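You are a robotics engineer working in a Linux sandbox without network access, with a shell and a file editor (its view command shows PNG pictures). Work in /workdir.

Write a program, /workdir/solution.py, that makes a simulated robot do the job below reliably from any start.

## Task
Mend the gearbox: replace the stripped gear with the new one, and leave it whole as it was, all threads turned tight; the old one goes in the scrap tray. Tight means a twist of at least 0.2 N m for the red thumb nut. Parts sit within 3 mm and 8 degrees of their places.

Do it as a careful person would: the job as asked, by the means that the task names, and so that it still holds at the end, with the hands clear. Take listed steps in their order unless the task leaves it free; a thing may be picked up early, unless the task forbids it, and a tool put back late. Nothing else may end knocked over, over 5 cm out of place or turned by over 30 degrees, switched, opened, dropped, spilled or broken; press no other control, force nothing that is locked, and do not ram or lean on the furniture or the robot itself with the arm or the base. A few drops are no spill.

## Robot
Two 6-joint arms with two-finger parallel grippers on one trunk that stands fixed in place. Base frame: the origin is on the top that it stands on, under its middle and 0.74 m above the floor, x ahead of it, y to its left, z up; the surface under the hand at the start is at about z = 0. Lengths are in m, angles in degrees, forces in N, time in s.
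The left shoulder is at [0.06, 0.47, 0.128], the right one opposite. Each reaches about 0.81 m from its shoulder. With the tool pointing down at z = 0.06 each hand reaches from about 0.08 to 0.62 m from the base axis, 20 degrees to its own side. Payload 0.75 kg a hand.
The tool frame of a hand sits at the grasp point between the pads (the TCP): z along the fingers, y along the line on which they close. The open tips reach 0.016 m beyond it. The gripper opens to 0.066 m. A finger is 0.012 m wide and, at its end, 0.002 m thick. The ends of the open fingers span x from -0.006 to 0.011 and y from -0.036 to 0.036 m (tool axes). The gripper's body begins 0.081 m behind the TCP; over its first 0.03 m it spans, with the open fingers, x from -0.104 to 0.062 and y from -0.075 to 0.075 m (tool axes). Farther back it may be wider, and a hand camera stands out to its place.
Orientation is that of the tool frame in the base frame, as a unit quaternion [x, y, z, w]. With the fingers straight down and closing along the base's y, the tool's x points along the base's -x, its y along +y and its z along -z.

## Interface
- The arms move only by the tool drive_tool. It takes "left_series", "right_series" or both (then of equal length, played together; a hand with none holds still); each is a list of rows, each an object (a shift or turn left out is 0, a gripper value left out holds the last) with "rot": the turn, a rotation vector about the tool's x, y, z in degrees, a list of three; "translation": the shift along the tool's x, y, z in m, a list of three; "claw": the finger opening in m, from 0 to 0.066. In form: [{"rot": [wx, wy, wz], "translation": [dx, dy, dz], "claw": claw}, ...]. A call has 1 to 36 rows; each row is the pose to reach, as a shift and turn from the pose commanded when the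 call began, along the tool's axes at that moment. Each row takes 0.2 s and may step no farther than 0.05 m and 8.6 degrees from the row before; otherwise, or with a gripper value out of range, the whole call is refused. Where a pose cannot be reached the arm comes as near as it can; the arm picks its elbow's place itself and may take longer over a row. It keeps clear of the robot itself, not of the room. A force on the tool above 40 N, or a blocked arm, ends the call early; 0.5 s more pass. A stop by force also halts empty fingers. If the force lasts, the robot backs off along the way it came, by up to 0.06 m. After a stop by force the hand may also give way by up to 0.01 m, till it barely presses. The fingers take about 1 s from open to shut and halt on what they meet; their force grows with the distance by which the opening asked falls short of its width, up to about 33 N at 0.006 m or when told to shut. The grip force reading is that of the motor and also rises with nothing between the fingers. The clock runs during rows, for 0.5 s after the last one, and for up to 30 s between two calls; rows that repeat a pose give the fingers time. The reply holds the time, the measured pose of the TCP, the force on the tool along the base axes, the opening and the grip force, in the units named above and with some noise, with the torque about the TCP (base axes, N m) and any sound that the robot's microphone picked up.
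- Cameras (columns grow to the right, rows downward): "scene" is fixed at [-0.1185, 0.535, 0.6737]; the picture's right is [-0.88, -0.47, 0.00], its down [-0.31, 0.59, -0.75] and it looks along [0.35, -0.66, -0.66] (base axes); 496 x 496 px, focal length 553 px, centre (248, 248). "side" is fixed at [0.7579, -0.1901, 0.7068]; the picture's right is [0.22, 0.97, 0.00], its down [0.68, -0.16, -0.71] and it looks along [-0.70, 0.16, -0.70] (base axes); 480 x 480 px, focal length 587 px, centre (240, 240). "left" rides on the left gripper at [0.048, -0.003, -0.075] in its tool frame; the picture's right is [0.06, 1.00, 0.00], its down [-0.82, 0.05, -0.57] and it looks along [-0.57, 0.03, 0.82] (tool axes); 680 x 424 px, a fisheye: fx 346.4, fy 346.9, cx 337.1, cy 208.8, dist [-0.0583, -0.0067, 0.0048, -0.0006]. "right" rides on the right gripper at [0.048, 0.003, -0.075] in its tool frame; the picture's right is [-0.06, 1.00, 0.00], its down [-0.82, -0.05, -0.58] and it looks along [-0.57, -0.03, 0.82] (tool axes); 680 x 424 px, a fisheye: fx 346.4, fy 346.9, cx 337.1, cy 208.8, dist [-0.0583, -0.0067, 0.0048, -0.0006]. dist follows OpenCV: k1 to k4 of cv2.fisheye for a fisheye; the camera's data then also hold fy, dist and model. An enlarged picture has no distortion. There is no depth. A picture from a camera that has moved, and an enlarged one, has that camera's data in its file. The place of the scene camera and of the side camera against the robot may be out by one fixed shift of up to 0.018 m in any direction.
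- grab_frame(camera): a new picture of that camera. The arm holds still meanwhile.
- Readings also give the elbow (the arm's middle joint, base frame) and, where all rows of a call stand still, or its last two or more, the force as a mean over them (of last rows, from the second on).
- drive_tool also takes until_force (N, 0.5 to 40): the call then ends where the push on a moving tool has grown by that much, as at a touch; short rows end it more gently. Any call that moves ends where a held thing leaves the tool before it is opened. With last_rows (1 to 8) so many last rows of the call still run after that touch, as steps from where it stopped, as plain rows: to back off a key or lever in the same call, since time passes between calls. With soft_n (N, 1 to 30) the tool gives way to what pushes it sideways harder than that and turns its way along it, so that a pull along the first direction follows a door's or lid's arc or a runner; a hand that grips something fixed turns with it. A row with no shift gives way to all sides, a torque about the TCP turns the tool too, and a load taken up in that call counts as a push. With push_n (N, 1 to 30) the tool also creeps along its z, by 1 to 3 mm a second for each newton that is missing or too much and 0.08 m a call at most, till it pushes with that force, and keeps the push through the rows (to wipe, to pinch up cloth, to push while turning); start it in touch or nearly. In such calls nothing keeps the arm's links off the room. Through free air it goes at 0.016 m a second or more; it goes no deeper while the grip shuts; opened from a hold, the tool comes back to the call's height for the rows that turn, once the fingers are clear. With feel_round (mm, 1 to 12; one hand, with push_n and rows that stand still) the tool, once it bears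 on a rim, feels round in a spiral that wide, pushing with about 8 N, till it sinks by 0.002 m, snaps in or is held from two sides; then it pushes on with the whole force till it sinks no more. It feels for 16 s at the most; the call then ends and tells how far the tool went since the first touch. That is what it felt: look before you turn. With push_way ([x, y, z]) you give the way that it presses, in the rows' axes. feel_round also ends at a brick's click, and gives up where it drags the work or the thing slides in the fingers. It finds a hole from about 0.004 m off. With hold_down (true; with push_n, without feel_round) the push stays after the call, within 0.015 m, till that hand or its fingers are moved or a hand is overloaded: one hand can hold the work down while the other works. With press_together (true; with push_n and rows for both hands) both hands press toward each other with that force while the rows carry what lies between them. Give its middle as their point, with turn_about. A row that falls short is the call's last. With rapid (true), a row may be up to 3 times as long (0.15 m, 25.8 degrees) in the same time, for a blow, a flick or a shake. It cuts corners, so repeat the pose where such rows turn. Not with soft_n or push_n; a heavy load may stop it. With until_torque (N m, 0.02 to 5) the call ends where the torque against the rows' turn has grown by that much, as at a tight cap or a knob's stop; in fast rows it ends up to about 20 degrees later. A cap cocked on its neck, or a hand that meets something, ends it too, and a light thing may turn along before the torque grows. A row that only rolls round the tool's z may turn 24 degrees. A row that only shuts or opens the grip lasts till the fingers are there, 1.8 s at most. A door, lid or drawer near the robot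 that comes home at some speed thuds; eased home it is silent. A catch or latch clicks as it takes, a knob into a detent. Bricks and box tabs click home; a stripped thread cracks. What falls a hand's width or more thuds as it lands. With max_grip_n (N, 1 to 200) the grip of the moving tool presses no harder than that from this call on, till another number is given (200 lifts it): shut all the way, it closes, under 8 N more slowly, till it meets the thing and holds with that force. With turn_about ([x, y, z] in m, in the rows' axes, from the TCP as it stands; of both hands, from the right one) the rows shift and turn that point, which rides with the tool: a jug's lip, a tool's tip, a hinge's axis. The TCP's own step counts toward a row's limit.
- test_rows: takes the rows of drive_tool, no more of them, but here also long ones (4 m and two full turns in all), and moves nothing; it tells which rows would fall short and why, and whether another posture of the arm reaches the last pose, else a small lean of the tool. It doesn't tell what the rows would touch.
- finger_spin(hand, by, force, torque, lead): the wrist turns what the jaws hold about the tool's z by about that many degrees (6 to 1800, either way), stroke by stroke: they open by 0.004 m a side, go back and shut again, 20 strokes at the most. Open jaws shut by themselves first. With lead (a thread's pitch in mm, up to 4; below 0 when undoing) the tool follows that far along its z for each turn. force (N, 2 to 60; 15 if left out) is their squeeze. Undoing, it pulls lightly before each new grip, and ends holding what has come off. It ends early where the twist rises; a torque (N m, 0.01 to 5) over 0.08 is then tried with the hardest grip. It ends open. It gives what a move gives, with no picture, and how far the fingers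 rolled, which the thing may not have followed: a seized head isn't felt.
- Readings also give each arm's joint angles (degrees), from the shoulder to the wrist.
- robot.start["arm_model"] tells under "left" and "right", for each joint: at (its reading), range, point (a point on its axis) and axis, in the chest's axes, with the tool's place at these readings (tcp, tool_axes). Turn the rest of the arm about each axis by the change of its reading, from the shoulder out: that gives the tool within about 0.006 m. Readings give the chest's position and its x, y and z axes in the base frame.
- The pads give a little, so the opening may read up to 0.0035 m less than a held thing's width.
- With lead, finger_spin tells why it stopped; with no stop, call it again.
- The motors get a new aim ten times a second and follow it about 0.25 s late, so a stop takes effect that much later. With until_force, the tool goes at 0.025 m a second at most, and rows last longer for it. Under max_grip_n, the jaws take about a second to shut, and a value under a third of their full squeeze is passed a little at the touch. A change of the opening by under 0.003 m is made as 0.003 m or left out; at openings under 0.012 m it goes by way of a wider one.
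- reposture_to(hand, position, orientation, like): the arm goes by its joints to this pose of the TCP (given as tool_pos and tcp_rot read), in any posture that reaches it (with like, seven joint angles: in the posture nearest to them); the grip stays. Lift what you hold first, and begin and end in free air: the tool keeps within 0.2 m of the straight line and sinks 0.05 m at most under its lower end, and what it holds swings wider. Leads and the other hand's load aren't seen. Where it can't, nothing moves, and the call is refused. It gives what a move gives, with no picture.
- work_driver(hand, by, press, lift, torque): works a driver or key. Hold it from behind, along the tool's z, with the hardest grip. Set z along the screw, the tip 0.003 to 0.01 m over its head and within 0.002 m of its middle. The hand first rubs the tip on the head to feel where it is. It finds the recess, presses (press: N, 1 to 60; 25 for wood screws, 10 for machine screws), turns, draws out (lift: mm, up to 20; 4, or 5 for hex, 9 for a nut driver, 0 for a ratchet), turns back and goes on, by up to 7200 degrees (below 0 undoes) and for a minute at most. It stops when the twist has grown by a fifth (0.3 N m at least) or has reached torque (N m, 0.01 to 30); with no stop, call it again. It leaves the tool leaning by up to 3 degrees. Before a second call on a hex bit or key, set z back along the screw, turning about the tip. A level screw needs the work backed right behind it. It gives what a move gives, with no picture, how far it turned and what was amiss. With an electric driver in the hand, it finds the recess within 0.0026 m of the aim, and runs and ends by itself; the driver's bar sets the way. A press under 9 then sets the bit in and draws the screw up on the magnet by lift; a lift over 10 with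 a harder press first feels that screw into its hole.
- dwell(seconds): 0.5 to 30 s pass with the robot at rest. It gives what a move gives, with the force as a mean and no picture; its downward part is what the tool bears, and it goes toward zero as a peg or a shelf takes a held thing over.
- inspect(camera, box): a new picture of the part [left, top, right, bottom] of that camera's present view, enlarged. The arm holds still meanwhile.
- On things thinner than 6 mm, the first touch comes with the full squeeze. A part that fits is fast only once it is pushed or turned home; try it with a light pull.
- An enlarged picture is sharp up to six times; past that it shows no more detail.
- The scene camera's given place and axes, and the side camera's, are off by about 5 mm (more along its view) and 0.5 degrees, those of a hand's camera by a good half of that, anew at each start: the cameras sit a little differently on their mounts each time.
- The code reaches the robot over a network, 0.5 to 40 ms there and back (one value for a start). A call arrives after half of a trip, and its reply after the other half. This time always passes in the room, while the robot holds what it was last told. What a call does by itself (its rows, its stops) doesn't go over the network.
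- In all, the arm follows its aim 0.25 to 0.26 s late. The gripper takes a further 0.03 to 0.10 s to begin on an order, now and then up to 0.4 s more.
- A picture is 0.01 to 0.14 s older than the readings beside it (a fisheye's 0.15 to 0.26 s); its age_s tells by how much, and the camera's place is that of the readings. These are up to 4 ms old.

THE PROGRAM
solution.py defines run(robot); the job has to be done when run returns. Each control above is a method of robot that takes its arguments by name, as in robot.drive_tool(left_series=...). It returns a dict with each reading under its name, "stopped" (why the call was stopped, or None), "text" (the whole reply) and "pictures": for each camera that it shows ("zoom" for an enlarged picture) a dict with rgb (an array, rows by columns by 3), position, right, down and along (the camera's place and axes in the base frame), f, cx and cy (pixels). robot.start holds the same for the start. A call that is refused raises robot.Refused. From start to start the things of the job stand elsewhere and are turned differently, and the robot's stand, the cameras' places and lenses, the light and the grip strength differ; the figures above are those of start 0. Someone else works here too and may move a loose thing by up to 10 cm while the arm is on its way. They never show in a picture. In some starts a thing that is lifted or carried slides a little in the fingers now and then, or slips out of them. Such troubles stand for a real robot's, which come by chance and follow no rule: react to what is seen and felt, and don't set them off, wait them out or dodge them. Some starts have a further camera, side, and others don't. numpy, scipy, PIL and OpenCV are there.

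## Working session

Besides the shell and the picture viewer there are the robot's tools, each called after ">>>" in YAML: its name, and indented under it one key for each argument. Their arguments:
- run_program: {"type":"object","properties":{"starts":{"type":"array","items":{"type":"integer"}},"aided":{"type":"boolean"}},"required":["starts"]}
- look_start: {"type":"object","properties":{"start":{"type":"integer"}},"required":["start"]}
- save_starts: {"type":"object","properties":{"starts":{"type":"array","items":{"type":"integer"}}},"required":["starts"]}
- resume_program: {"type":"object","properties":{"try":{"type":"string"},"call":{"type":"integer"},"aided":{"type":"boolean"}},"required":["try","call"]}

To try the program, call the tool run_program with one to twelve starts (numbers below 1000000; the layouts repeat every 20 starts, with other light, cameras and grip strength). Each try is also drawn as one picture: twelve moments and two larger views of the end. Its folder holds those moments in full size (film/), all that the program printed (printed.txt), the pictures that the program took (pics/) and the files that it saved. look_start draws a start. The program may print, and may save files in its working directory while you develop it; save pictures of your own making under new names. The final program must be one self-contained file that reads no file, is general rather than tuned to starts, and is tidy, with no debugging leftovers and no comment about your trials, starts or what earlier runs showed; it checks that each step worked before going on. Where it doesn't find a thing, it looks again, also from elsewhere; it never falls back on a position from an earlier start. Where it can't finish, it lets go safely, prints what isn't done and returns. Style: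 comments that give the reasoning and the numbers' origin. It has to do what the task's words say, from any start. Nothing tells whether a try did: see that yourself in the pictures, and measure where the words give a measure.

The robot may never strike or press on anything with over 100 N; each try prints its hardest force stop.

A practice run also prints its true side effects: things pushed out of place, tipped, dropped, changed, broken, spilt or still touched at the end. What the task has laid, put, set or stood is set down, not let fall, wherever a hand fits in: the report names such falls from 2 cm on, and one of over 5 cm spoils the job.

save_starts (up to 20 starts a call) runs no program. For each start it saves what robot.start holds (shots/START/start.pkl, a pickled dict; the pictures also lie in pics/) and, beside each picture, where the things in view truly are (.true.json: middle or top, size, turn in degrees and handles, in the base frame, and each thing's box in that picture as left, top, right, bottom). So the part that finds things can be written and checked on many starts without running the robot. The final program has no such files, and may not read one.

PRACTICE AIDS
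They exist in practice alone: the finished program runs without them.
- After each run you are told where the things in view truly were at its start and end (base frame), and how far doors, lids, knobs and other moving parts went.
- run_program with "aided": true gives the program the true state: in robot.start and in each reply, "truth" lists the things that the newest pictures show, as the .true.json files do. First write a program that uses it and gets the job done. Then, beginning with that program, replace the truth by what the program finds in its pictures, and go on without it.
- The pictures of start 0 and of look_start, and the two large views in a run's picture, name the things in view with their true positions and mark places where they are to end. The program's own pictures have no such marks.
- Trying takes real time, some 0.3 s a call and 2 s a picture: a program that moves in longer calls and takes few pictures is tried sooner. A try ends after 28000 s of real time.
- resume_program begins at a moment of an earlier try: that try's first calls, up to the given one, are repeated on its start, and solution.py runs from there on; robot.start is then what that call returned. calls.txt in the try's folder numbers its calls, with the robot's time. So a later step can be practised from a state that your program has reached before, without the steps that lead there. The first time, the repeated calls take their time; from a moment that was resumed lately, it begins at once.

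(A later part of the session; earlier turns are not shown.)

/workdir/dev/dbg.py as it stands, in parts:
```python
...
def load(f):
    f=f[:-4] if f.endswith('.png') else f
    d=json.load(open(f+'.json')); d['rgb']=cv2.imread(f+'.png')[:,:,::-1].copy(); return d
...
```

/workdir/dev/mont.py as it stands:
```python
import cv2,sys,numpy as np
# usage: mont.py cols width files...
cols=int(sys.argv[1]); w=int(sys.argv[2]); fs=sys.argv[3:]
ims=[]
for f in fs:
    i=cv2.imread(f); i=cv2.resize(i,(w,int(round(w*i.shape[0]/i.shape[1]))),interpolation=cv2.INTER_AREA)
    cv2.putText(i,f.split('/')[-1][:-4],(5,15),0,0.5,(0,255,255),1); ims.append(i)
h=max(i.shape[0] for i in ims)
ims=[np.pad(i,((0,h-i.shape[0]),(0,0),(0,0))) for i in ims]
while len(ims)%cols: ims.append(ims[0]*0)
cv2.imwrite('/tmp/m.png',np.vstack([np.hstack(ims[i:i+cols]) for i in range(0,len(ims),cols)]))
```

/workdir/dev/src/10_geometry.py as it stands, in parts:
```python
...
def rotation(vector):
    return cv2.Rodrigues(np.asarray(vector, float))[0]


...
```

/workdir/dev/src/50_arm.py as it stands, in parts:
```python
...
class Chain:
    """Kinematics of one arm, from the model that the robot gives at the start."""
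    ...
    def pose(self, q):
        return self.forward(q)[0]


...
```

View /tmp/m.png

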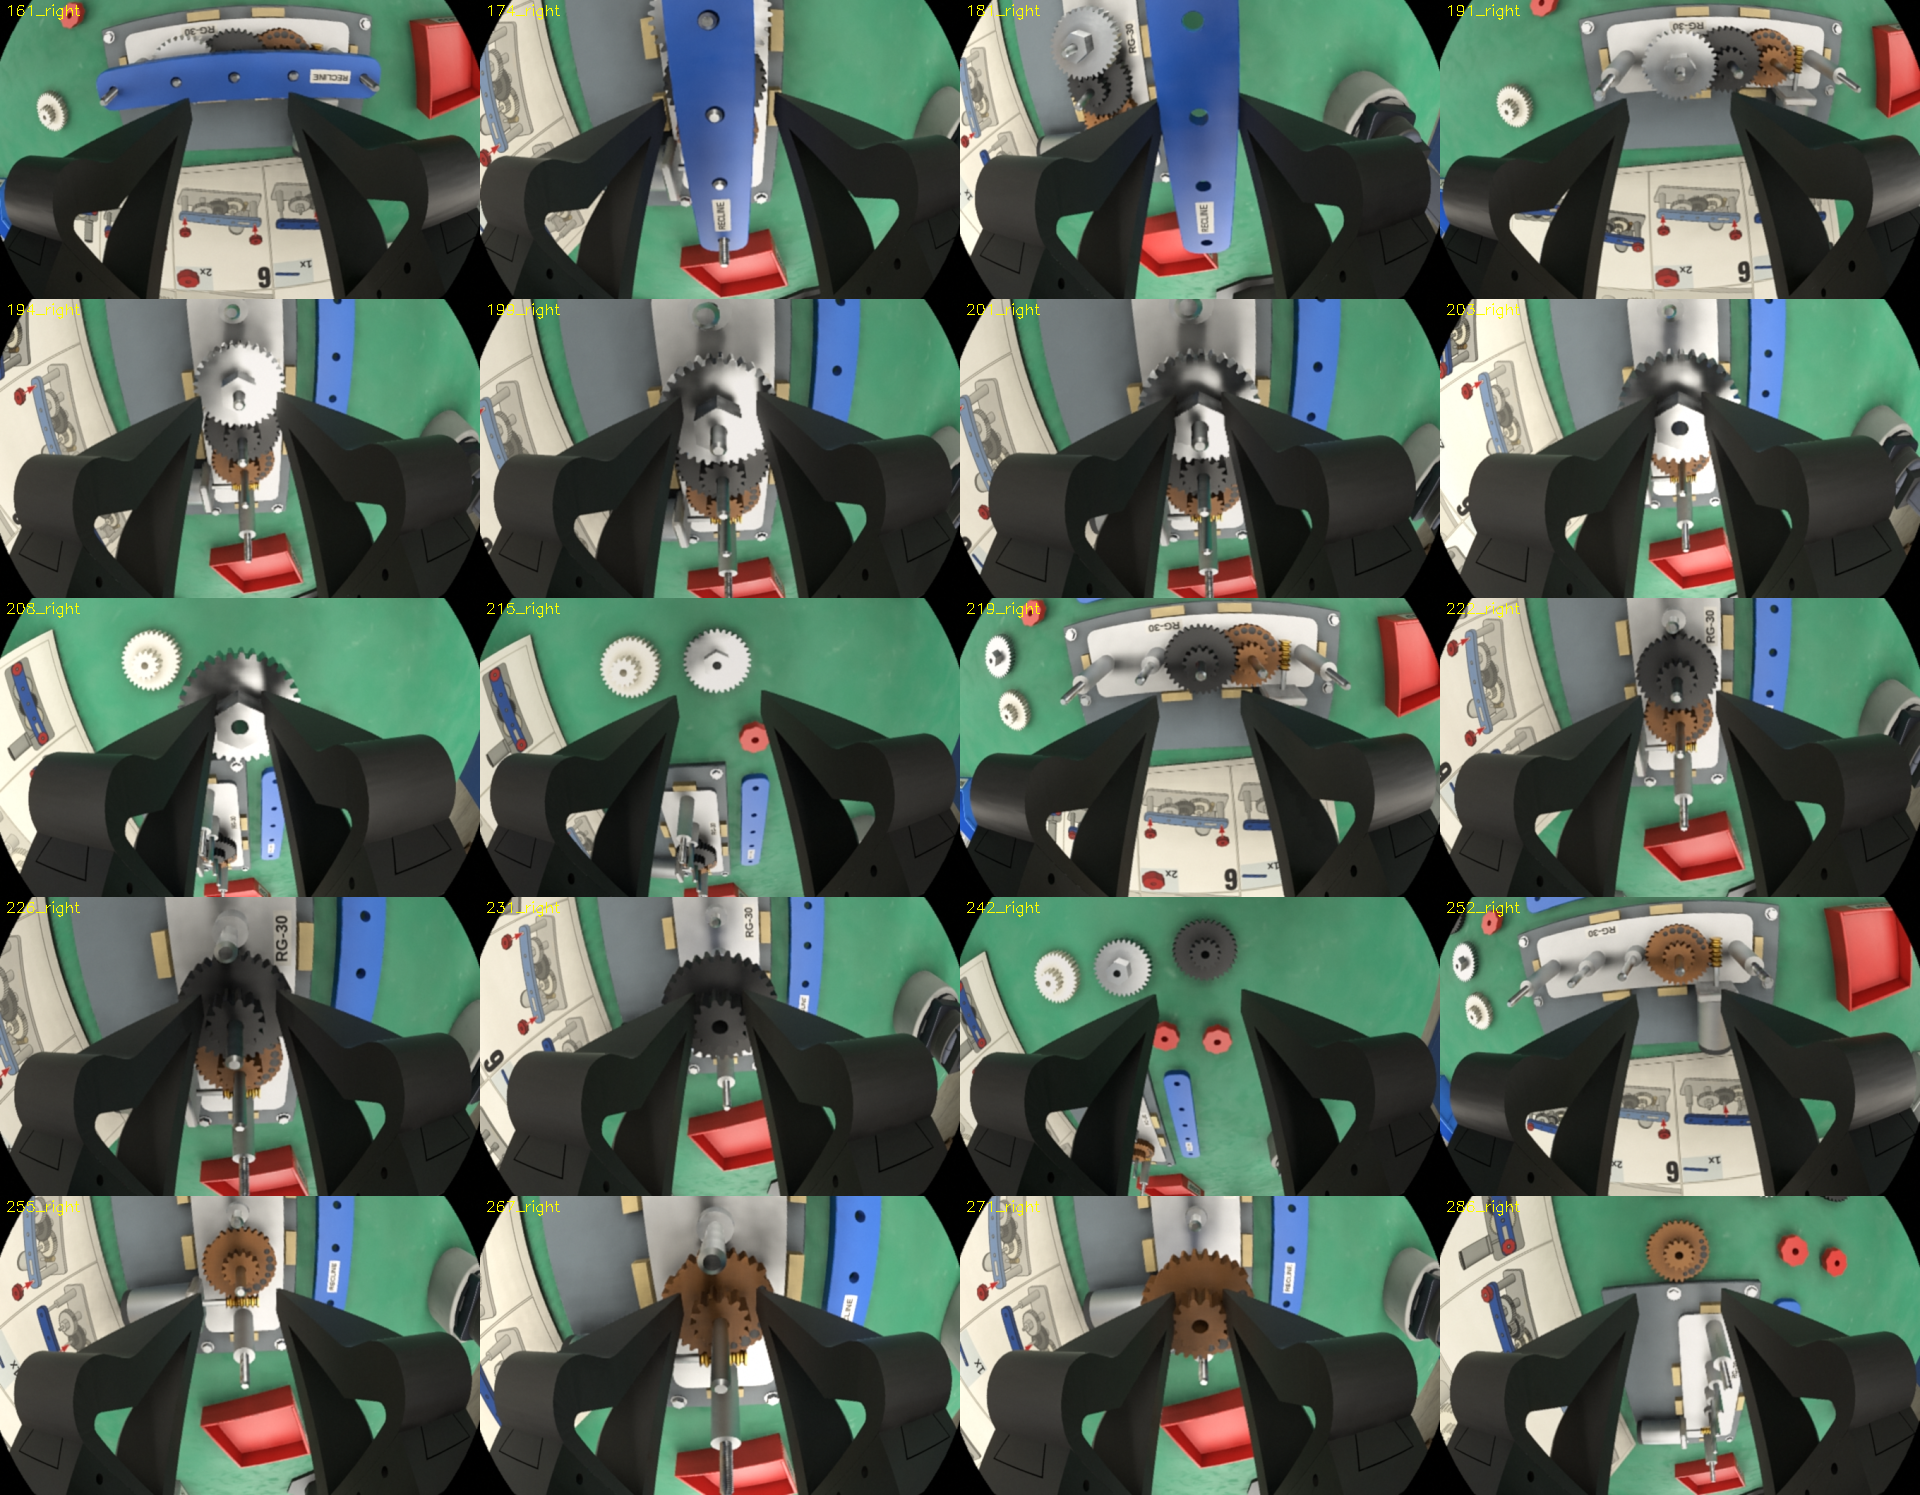

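```bash
cd /workdir/dev; cat > /tmp/k.py <<'E'
exec(open('/workdir/dev/dbg.py').read())
for S in (0,5,12):
  st=pickle.load(open(f'/workdir/shots/{S}/start.pkl','rb'))
  print(S, st['chest position'], st['chest axes'], list(st['pictures']))
  for side in('left','right'):
    c=Chain(st,side)
    q=np.zeros(6)
    turn, shift, axes, points = np.eye(3), np.zeros(3), [], []
    for axis, point, angle in zip(c.axes, c.points, q - c.zero):
        axes.append(turn @ axis); points.append(turn @ point + shift)
        step = rotation(axis * angle)
        shift, turn = shift + turn @ (point - step @ point), turn @ step
    print(side,np.degrees(c.zero)); print(np.c_[np.array(axes),np.array(points)]); print(c.pose(q))
print(st['arm_model'])
print(st['text'])
E
python /tmp/k.py
```

```text
0 [-0.0, 0.0001, 0.1279] [[1.0, 0.0, 0.0], [0.0, 1.0, 0.0], [0.0, 0.0, 1.0]] ['scene', 'right', 'left', 'side']
left [51.62 16.11 65.85  0.   98.8  51.48]
[[ 0.      0.     -1.      0.06    0.4701  0.0799]
 [-0.      1.      0.      0.06    0.4701  0.1279]
 [-0.      1.      0.      0.1195  0.4701  0.4279]
 [-0.0001  0.     -1.      0.1195  0.4701  0.628 ]
 [-0.      1.      0.      0.1195  0.47    0.7279]
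 [-0.0001 -0.     -1.      0.1195  0.4701  0.8327]]
[[ 1.      0.0007 -0.0006  0.1195]
 [-0.0007  1.     -0.      0.4701]
 [ 0.0006  0.      1.      0.9277]
 [ 0.      0.      0.      1.    ]]
right [49.76  4.66 81.5   0.03 94.42 49.59]
[[ 0.      0.      1.      0.06   -0.4699  0.0799]
 [ 0.      1.      0.      0.06   -0.4699  0.1279]
 [ 0.      1.     -0.      0.1195 -0.4699  0.4279]
 [-0.      0.      1.      0.1195 -0.4699  0.6279]
 [-0.      1.     -0.      0.1195 -0.4699  0.728 ]
 [ 0.     -0.      1.      0.1196 -0.4699  0.8327]]
[[ 1.     -0.0008 -0.0008  0.1195]
 [ 0.0008  1.      0.     -0.4699]
 [ 0.0008 -0.      1.      0.9277]
 [ 0.      0.      0.      1.    ]]
5 [-0.0002, -0.0001, 0.1278] [[1.0, -0.0002, 0.0], [0.0002, 1.0, 0.0], [0.0, 0.0, 1.0]] ['scene', 'right', 'left', 'side']
left [ 52.87  24.93  48.16   0.05 107.79  52.81]
[[ 0.      0.     -1.      0.0598  0.4699  0.0798]
 [ 0.      1.      0.      0.0598  0.4699  0.1278]
 [ 0.      1.     -0.      0.1193  0.4699  0.4279]
 [ 0.     -0.     -1.      0.1193  0.4699  0.6278]
 [-0.      1.     -0.      0.1193  0.4699  0.7279]
 [ 0.0001  0.0001 -1.      0.1193  0.4699  0.8327]]
[[ 1.      0.0009 -0.0009  0.1192]
 [-0.0009  1.     -0.0001  0.4699]
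 [ 0.0009  0.0001  1.      0.9277]
 [ 0.      0.      0.      1.    ]]
right [50.2   7.4  77.95 -0.1  95.35 50.43]
[[ 0.      0.      1.      0.0598 -0.4701  0.0798]
 [-0.      1.      0.      0.0598 -0.4701  0.1278]
 [-0.      1.     -0.      0.1194 -0.47    0.4279]
 [-0.      0.      1.      0.1194 -0.4701  0.6278]
 [ 0.      1.     -0.      0.1194 -0.4701  0.7278]
 [-0.0001 -0.      1.      0.1193 -0.4701  0.8326]]
[[ 1.     -0.0009 -0.0008  0.1193]
 [ 0.0009  1.      0.     -0.4701]
 [ 0.0008 -0.      1.      0.9276]
 [ 0.      0.      0.      1.    ]]
12 [-0.0002, 0.0001, 0.1281] [[1.0, -0.0002, 0.0], [0.0002, 1.0, 0.0], [0.0, 0.0, 1.0]] ['scene', 'right', 'left', 'side']
left [ 0.15 -3.41 85.17 -0.15 98.74  0.14]
[[ 0.      0.     -1.      0.0598  0.4701  0.0801]
 [-0.0001  1.      0.      0.0598  0.4701  0.1281]
 [-0.0001  1.      0.      0.1193  0.4701  0.4281]
 [-0.0001  0.     -1.      0.1193  0.4701  0.6282]
 [-0.0001  1.      0.0001  0.1193  0.4701  0.7281]
 [-0.0001  0.0001 -1.      0.1193  0.4701  0.8328]]
[[ 1.      0.0007 -0.0007  0.1193]
 [-0.0007  1.     -0.0001  0.4701]
 [ 0.0007  0.0001  1.      0.9278]
 [ 0.      0.      0.      1.    ]]
right [ 27.32 -14.32  95.77  -0.01  98.96  27.24]
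[[ 0.      0.      1.      0.0598 -0.4699  0.0801]
 [-0.0001  1.      0.      0.0598 -0.4699  0.1281]
 [-0.0001  1.      0.      0.1193 -0.4699  0.4281]
 [-0.     -0.      1.      0.1193 -0.4699  0.6282]
 [-0.      1.      0.      0.1192 -0.4699  0.7282]
 [ 0.     -0.      1.      0.1192 -0.47    0.833 ]]
[[ 1.     -0.0008 -0.0008  0.1192]
 [ 0.0008  1.     -0.     -0.4699]
 [ 0.0008  0.      1.      0.928 ]
 [ 0.      0.      0.      1.    ]]
{'left': {'at': [0.15, -3.41, 0.0, 85.17, -0.15, 98.74, 0.14], 'range': [[-175.0, 175.0], [-104.0, 70.0], [0.0, 0.0], [2.0, 178.0], [-175.0, 175.0], [-105.0, 126.0], [-175.0, 175.0]], 'point': [[0.06, 0.47, -0.048], [0.06, 0.47, 0.0], [0.06, 0.47, 0.0], [0.1016, 0.4699, 0.303], [0.2996, 0.4694, 0.3317], [0.3985, 0.4691, 0.346], [0.3976, 0.4694, 0.2413]], 'axis': [[0.0, 0.0, -1.0], [0.0025, 1.0, 0.0], [0.0, 0.0, 0.0], [0.0025, 1.0, 0.0], [-0.9897, 0.0025, -0.1432], [0.0022, 1.0, 0.0026], [0.0088, -0.0026, 1.0]], 'slides': [False, False, False, False, False, False, False], 'tcp': [0.3968, 0.4697, 0.1463], 'tool_axes': [[-1.0, -0.0011, 0.008], [-0.0011, 1.0, 0.0026], [-0.008, 0.0026, -1.0]]}, 'right': {'at': [27.32, -14.32, 0.0, 95.77, -0.01, 98.96, 27.24], 'range': [[-175.0, 175.0], [-104.0, 70.0], [0.0, 0.0], [2.0, 178.0], [-175.0, 175.0], [-105.0, 126.0], [-175.0, 175.0]], 'point': [[0.06, -0.47, -0.048], [0.06, -0.47, 0.0], [0.06, -0.47, 0.0], [0.0453, -0.4776, 0.3054], [0.2211, -0.3868, 0.3352], [0.3089, -0.3414, 0.3501], [0.3083, -0.3418, 0.2453]], 'axis': [[0.0, 0.0, 1.0], [-0.459, 0.8884, 0.0], [0.0, 0.0, 0.0], [-0.459, 0.8884, 0.0], [0.8786, 0.4539, 0.1487], [-0.459, 0.8885, -0.0002], [-0.0063, -0.0035, -1.0]], 'slides': [False, False, False, False, False, False, False], 'tcp': [0.3077, -0.3421, 0.1503], 'tool_axes': [[-1.0,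 -0.0006, 0.0055], [-0.0006, 1.0, -0.0035], [-0.0055, -0.0035, -1.0]]}}
clock: 0.0
left_tool_pos: [0.3968, 0.4695, 0.2743]
left_tcp_rot: [0.0, 1.0, 0.001, -0.004]
left_force: [-0.2, 0.3, -0.5]
left_torque: [0.0, 0.03, 0.02]
left_width: 0.0661
left_gripper_force: 0.0
left_joint angles: [0.1, -3.4, 0.0, 85.2, -0.1, 98.7, 0.1]
left_elbow: [0.1021, 0.47, 0.431]
right_tool_pos: [0.3077, -0.3422, 0.2783]
right_tcp_rot: [0.0, 1.0, -0.002, -0.003]
right_force: [0.2, 0.0, -0.1]
right_torque: [0.04, 0.0, 0.03]
right_width: 0.0661
right_gripper_force: 0.0
right_joint angles: [27.3, -14.3, 0.0, 95.8, 0.0, 99.0, 27.2]
right_elbow: [0.0449, -0.478, 0.433]
chest position: [-0.0002, 0.0001, 0.1281]
chest axes: [[1.0, -0.0002, 0.0], [0.0002, 1.0, 0.0], [0.0, 0.0, 1.0]]
```

```bash
cd /workdir; python - <<'E'
import json,glob
for S in range(20):
    T={}
    for f in glob.glob(f'shots/{S}/pics/*.true.json'):
        for t in json.load(open(f))['things']: T.setdefault(t['name'],t)
    g=lambda n:[ (t.get('centre'),t.get('yaw')) for k,t in T.items() if n in k][:1]
    print(S,g('bearing'),g('new gear'),g('scrap'),g('leaflet'),[k for k in T if not any(n in k for n in('gear','bridge','nut','tray','leaflet'))])
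E
python dev/mont.py 5 390 $(for s in $(seq 0 19); do echo shots/$s/pics/000_scene.png; done)
```

```text
0 [([0.25, -0.05, 0.07], -90.0)] [([0.281, -0.282, 0.011], -120.0)] [(None, -72.0)] [([0.47, -0.124, 0.133], -86.0)] []
1 [([0.15, 0.05, 0.07], -90.0)] [([0.083, -0.117, 0.011], 14.0)] [(None, -73.0)] [] ['parts bin', 'hex bolt', 'limit switch']
2 [([0.2, -0.05, 0.07], -90.0)] [([0.307, -0.239, 0.011], 139.0)] [(None, -57.0)] [([0.464, -0.039, 0.133], -90.0)] ['parts bin']
3 [([0.25, 0.05, 0.07], -90.0)] [([0.249, -0.145, 0.011], -93.0)] [(None, -105.0)] [([0.487, 0.028, 0.133], -93.0)] ['parts bin', 'limit switch']
4 [([0.3, 0.0, 0.07], -90.0)] [([0.295, -0.184, 0.011], -100.0)] [(None, -68.0)] [([0.561, 0.115, 0.133], -91.0)] []
5 [([0.25, -0.05, 0.07], -90.0)] [([0.292, -0.244, 0.011], 29.0)] [(None, -73.0)] [([0.494, -0.003, 0.133], -88.0)] []
6 [([0.2, 0.0, 0.07], -90.0)] [([0.249, -0.255, 0.011], -145.0)] [(None, -79.0)] [([0.453, -0.069, 0.133], -86.0)] []
7 [([0.15, -0.05, 0.07], -90.0)] [([0.088, -0.306, 0.011], 105.0)] [(None, -76.0)] [([0.375, -0.102, 0.133], -85.0)] ['parts bin', 'hex bolt']
8 [([0.15, -0.05, 0.07], -90.0)] [([0.032, -0.095, 0.011], -27.0)] [(None, -125.0)] [([0.377, -0.105, 0.133], -90.0)] ['parts bin', 'limit switch']
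9 [([0.2, -0.1, 0.07], -90.0)] [([0.186, -0.323, 0.011], 93.0)] [(None, -93.0)] [([0.451, -0.12, 0.133], -94.0)] []
10 [([0.35, -0.05, 0.07], -90.0)] [([0.391, -0.213, 0.011], 148.0)] [(None, -72.0)] [([0.605, -0.066, 0.133], -90.0)] []
11 [([0.15, -0.05, 0.07], -90.0)] [([0.183, -0.276, 0.011], -41.0)] [(None, -59.0)] [([0.386, 0.005, 0.133], -93.0)] []
12 [([0.1, -0.1, 0.07], -90.0)] [([0.12, -0.255, 0.011], 164.0)] [(None, -96.0)] [([0.36, -0.117, 0.133], -91.0)] ['parts bin', 'limit switch', 'hex bolt']
13 [([0.35, -0.05, 0.07], -90.0)] [([0.326, -0.234, 0.011], -116.0)] [(None, -87.0)] [([0.583, 0.023, 0.133], -89.0)] []
14 [([0.15, -0.05, 0.07], -90.0)] [([0.215, -0.277, 0.011], 58.0)] [(None, -84.0)] [([0.403, -0.063, 0.133], -88.0)] []
15 [([0.3, 0.05, 0.07], -90.0)] [([0.326, -0.243, 0.011], 85.0)] [(None, -59.0)] [([0.531, 0.028, 0.133], -91.0)] []
16 [([0.25, 0.0, 0.07], -90.0)] [([0.135, -0.064, 0.011], 120.0)] [(None, -73.0)] [([0.515, -0.076, 0.133], -90.0)] ['limit switch']
17 [([0.2, 0.0, 0.07], -90.0)] [([0.311, -0.231, 0.011], -19.0)] [(None, -93.0)] [([0.46, 0.076, 0.133], -91.0)] ['parts bin', 'limit switch']
18 [([0.25, 0.0, 0.07], -90.0)] [([0.211, -0.153, 0.011], 7.0)] [(None, -63.0)] [([0.509, 0.016, 0.133], -92.0)] []
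19 [([0.2, -0.1, 0.07], -90.0)] [([0.229, -0.307, 0.011], -119.0)] [(None, -97.0)] [([0.447, -0.171, 0.133], -93.0)] ['parts bin', 'hex bolt']
```

View /tmp/m.png

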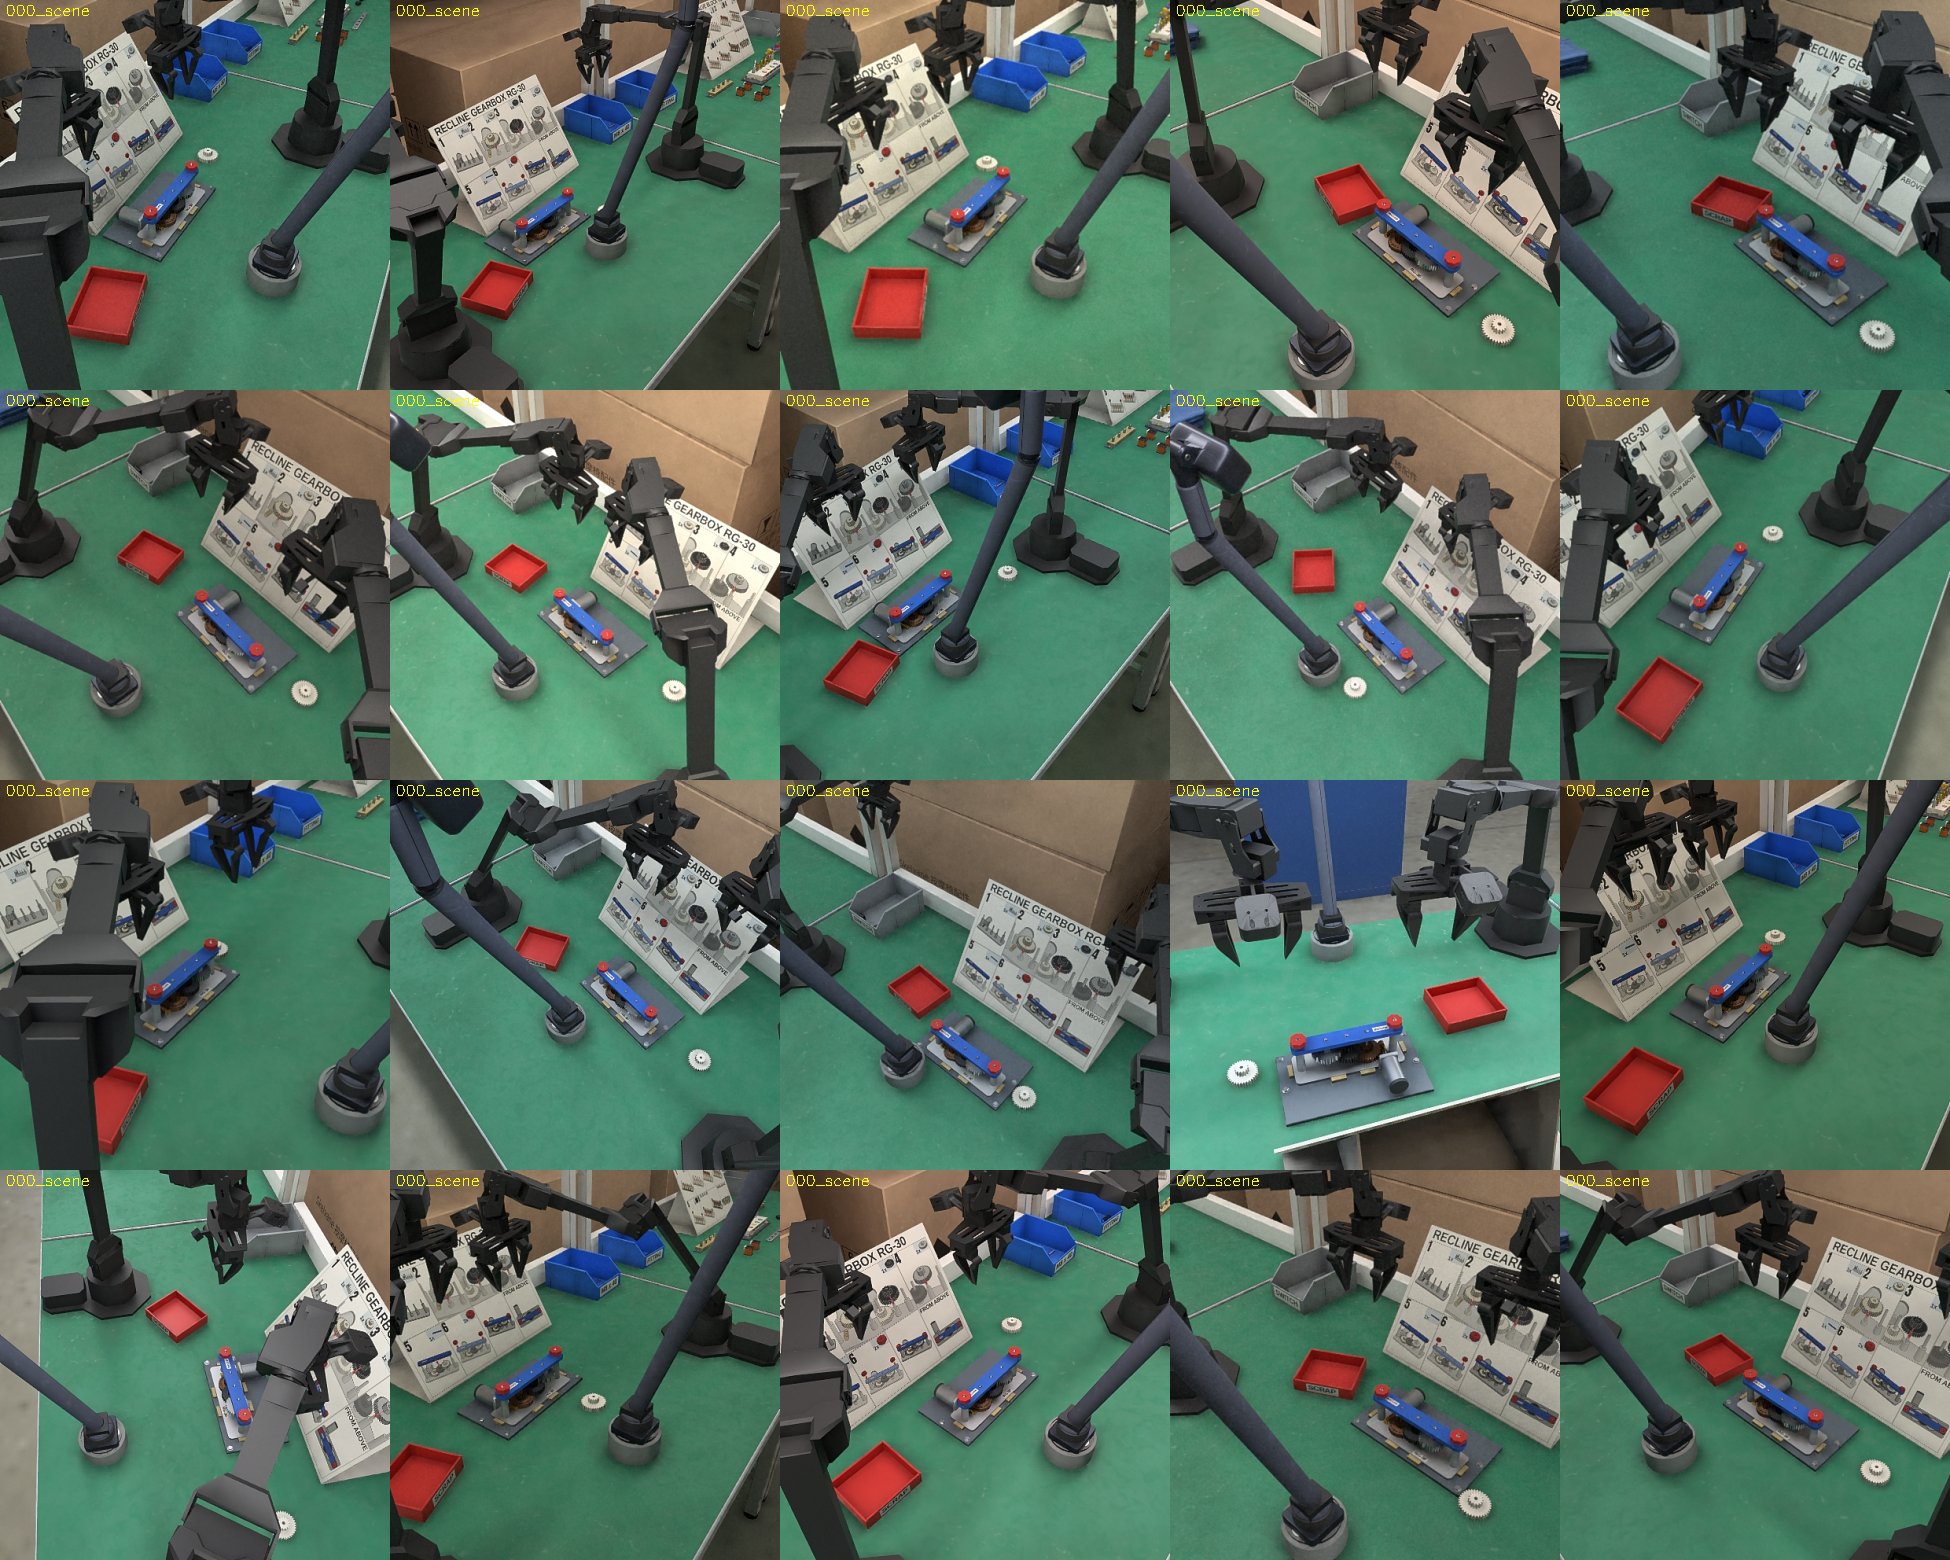

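```bash
cd /workdir/dev; cat e3.py; cat ../runs/012_start0/printed.txt | head -50; cat base0.py | head -60
```

```text
import re
def run(robot):
    print(robot.start['arm_model']['right']['range'])
    for side in ('right','left'):
        a=Arm(robot,side)
        def test(*poses):
            o=inverse(a.chain.pose(a.aim)); rows=[]
            for p in poses:
                s=o@p; rows.append({"translation": s[:3, 3].tolist(), "rot": np.degrees(rotvec(s)).tolist()})
            return robot.test_rows(**{side+'_series':rows})
        for x,y,z in ((.1,-.184,.09),(.1,-.1,.09),(.1,-.016,.09),(.15,-.05,.09),(.032,-.095,.03),(.075,-.027,.06),(0,-.2,.06),(-.05,-.2,.06)):
            print(side,x,y,z,test(upright(x,y,z,0))['text'][:330])
fingers [-1.249 -0.787  1.231] 0.9838709677419355
 look [-1.4  1.2  1. ] [0.3 0.  0.6] 431 0.91 tool [ -1.5 -83.2 130.7]
[('red th', [0.25, 0.034, 0.081], -90.0, 0), ('red th', [0.25, -0.134, 0.087], 79.0, 0)]
CK loose0 call 38 t 83.7
  up [  0.8 -85.8  95.4] [-0.4  1.1 -3.2] 0.0258
  up [  0.6 -85.5  97.7] [-0.2  0.1 -6.1] 0.0258
  up [  0.8 -85.5  98.9] [-0.8 -1.6 -6. ] 0.0258
  up [  0.7 -85.4 100. ] [-0.8 -2.4 -7.1] 0.0258
  up [  0.8 -85.1 101. ] [-2.7 -1.8 -7.1] 0.0258
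  up [  0.9 -85.2 101.7] [-1.7 -2.1 -6.7] 0.0258
[('red th', [0.25, 0.034, 0.081], -90.0, 0), ('red th', [0.25, -0.134, 0.096], 79.0, 0)]
[('red th', [0.25, 0.034, 0.081], -90.0, 0), ('red th', [0.248, -0.135, 0.131], 169.0, 2)]
STOP stopped in row 5 (right hand): the force on the tool changed by as much as was asked; the commanded pose now lies on the row's line, as far along as the tool got
  down [-118.9 -151.8   22.7] 0.0185 [-0.6 -2.4 -3. ] clock: 100.9
left_tool_pos: [0.3297, 0.1289, 0.2423]
left_tcp_rot: [0.001, 1.0, 0.005, -0.003]
left_force: [0.0, -1.0, -0.1]
left_torque: [0.02, -0.01, 0.02]
left_width: 0.066
left_gripper_force: 0.1
left_joint angles: [51.7, 16.0, 0.0, 65.9, -0.1, 98.7, 51.5]
left_elbow: [0.1469, 0.36, 0.4]
right_tool_pos: [0.1265, -0.1979, 0.0217]
right_tcp_rot: [-0.012, 1.0, 0.01, -0.004]
right_force: [-0.6, -2
[('red th', [0.25, 0.034, 0.081], -90.0, 0), ('red th', [0.13, -0.202, 0.008], 169.0, 0)]
 look [ 0.6 -0.1 -2.8] [-0.6 -0.1 -0.7] 392 0.91 tool [  0.4  83.5 126.7]
settle 10 [-0.   0.5  0.1]
[('red th', [0.25, 0.034, 0.087], 79.0, 0), ('red th', [0.13, -0.202, 0.008], 169.0, 0)]
CK loose1 call 107 t 194.7
  up [  0.4  84.2 102.2] [-2.1 -5.6 -4.4] 0.0258
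  up [  0.4  84.2 102.7] [-1.  -4.5 -4.9] 0.0258
  up [  0.5  84.  103.2] [ 0.6 -0.8 -3.1] 0.0258
  up [  0.1  84.2 104. ] [-2.4 -6.3 -5.2] 0.0258
  up [  0.3  84.4 105. ] [-0.9 -2.6 -3.5] 0.0258
  up [  0.2  84.2 105.4] [-0.6 -2.  -4.2] 0.0258
[('red th', [0.249, 0.033, 0.092], 79.0, 0), ('red th', [0.13, -0.202, 0.008], 169.0, 0)]
[('red th', [0.251, 0.035, 0.122], 169.0, 1), ('red th', [0.13, -0.202, 0.008], 169.0, 0)]
STOP stopped in row 7 (right hand): the force on the tool changed by as much as was asked; the commanded pose now lies on the row's line, as far along as the tool got
  down [ -70.7 -158.9   21.6] 0.0185 [-0.1 -1.8  2.2] clock: 212.1
left_tool_pos: [0.3287, 0.1302, 0.2459]
left_tcp_rot: [0.0, 1.0, 0.004, -0.001]
left_force: [-4.6, 5.3, -4.6]
left_torque: [-0.15, -0.18, -0.01]
left_width: 0.066
left_gripper_force: 0.0
left_joint angles: [51.7, 15.6, 0.0, 65.9, -0.1, 98.9, 51.6]
left_elbow: [0.1448, 0.3619, 0.4009]
right_tool_pos: [0.1742, -0.2049, 0.0234]
right_tcp_rot: [-0.014, 1.0, 0.024, -0.006]
import time, pickle
import numpy as np, cv2
from scipy.spatial.transform import Rotation as Rot
np.set_printoptions(precision=4,suppress=True,linewidth=200)
def down(yaw=0):
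    return Rot.from_euler('z',yaw,degrees=True).as_matrix()@np.diag([-1.,1,-1])
class Arm:
    def __init__(s,robot,side):
        s.r=robot; s.side=side; s.upd(robot.start); s.cp=s.p.copy(); s.cR=s.R.copy()
    def upd(s,r):
        s.last=r
        s.p=np.array(r[s.side+'_tool_pos']); s.R=Rot.from_quat(r[s.side+'_tcp_rot']).as_matrix()
    def go(s,p,R=None,claw=None,step=0.03,hold=0,show=True,**kw):
        R=s.cR if R is None else R
        d=s.cR.T@(np.array(p)-s.cp); w=Rot.from_matrix(s.cR.T@R).as_rotvec(degrees=True)
        n=int(max(1,np.ceil(np.linalg.norm(d)/step),np.ceil(np.linalg.norm(w)/8)))
        rows=[dict(translation=(d*min(k,n)/n).tolist(),rot=(w*min(k,n)/n).tolist()) for k in range(1,n+1+hold)]
        if claw is not None:
            for r in rows: r['claw']=claw
        t=time.time()
        r=s.r.drive_tool(**{s.side+'_series':rows},**kw)
        s.cp=np.array(p,float); s.cR=R; s.upd(r)
        if show: print(f"t={r['clock']} real {time.time()-t:.1f} cmd",s.cp,'err mm',(s.p-s.cp)*1e3,'rot',Rot.from_matrix(s.R@R.T).as_rotvec(degrees=True).round(2),'F',r[s.side+'_force'],'w',r[s.side+'_width'],r['stopped'],list(r['pictures']))
        return r
```

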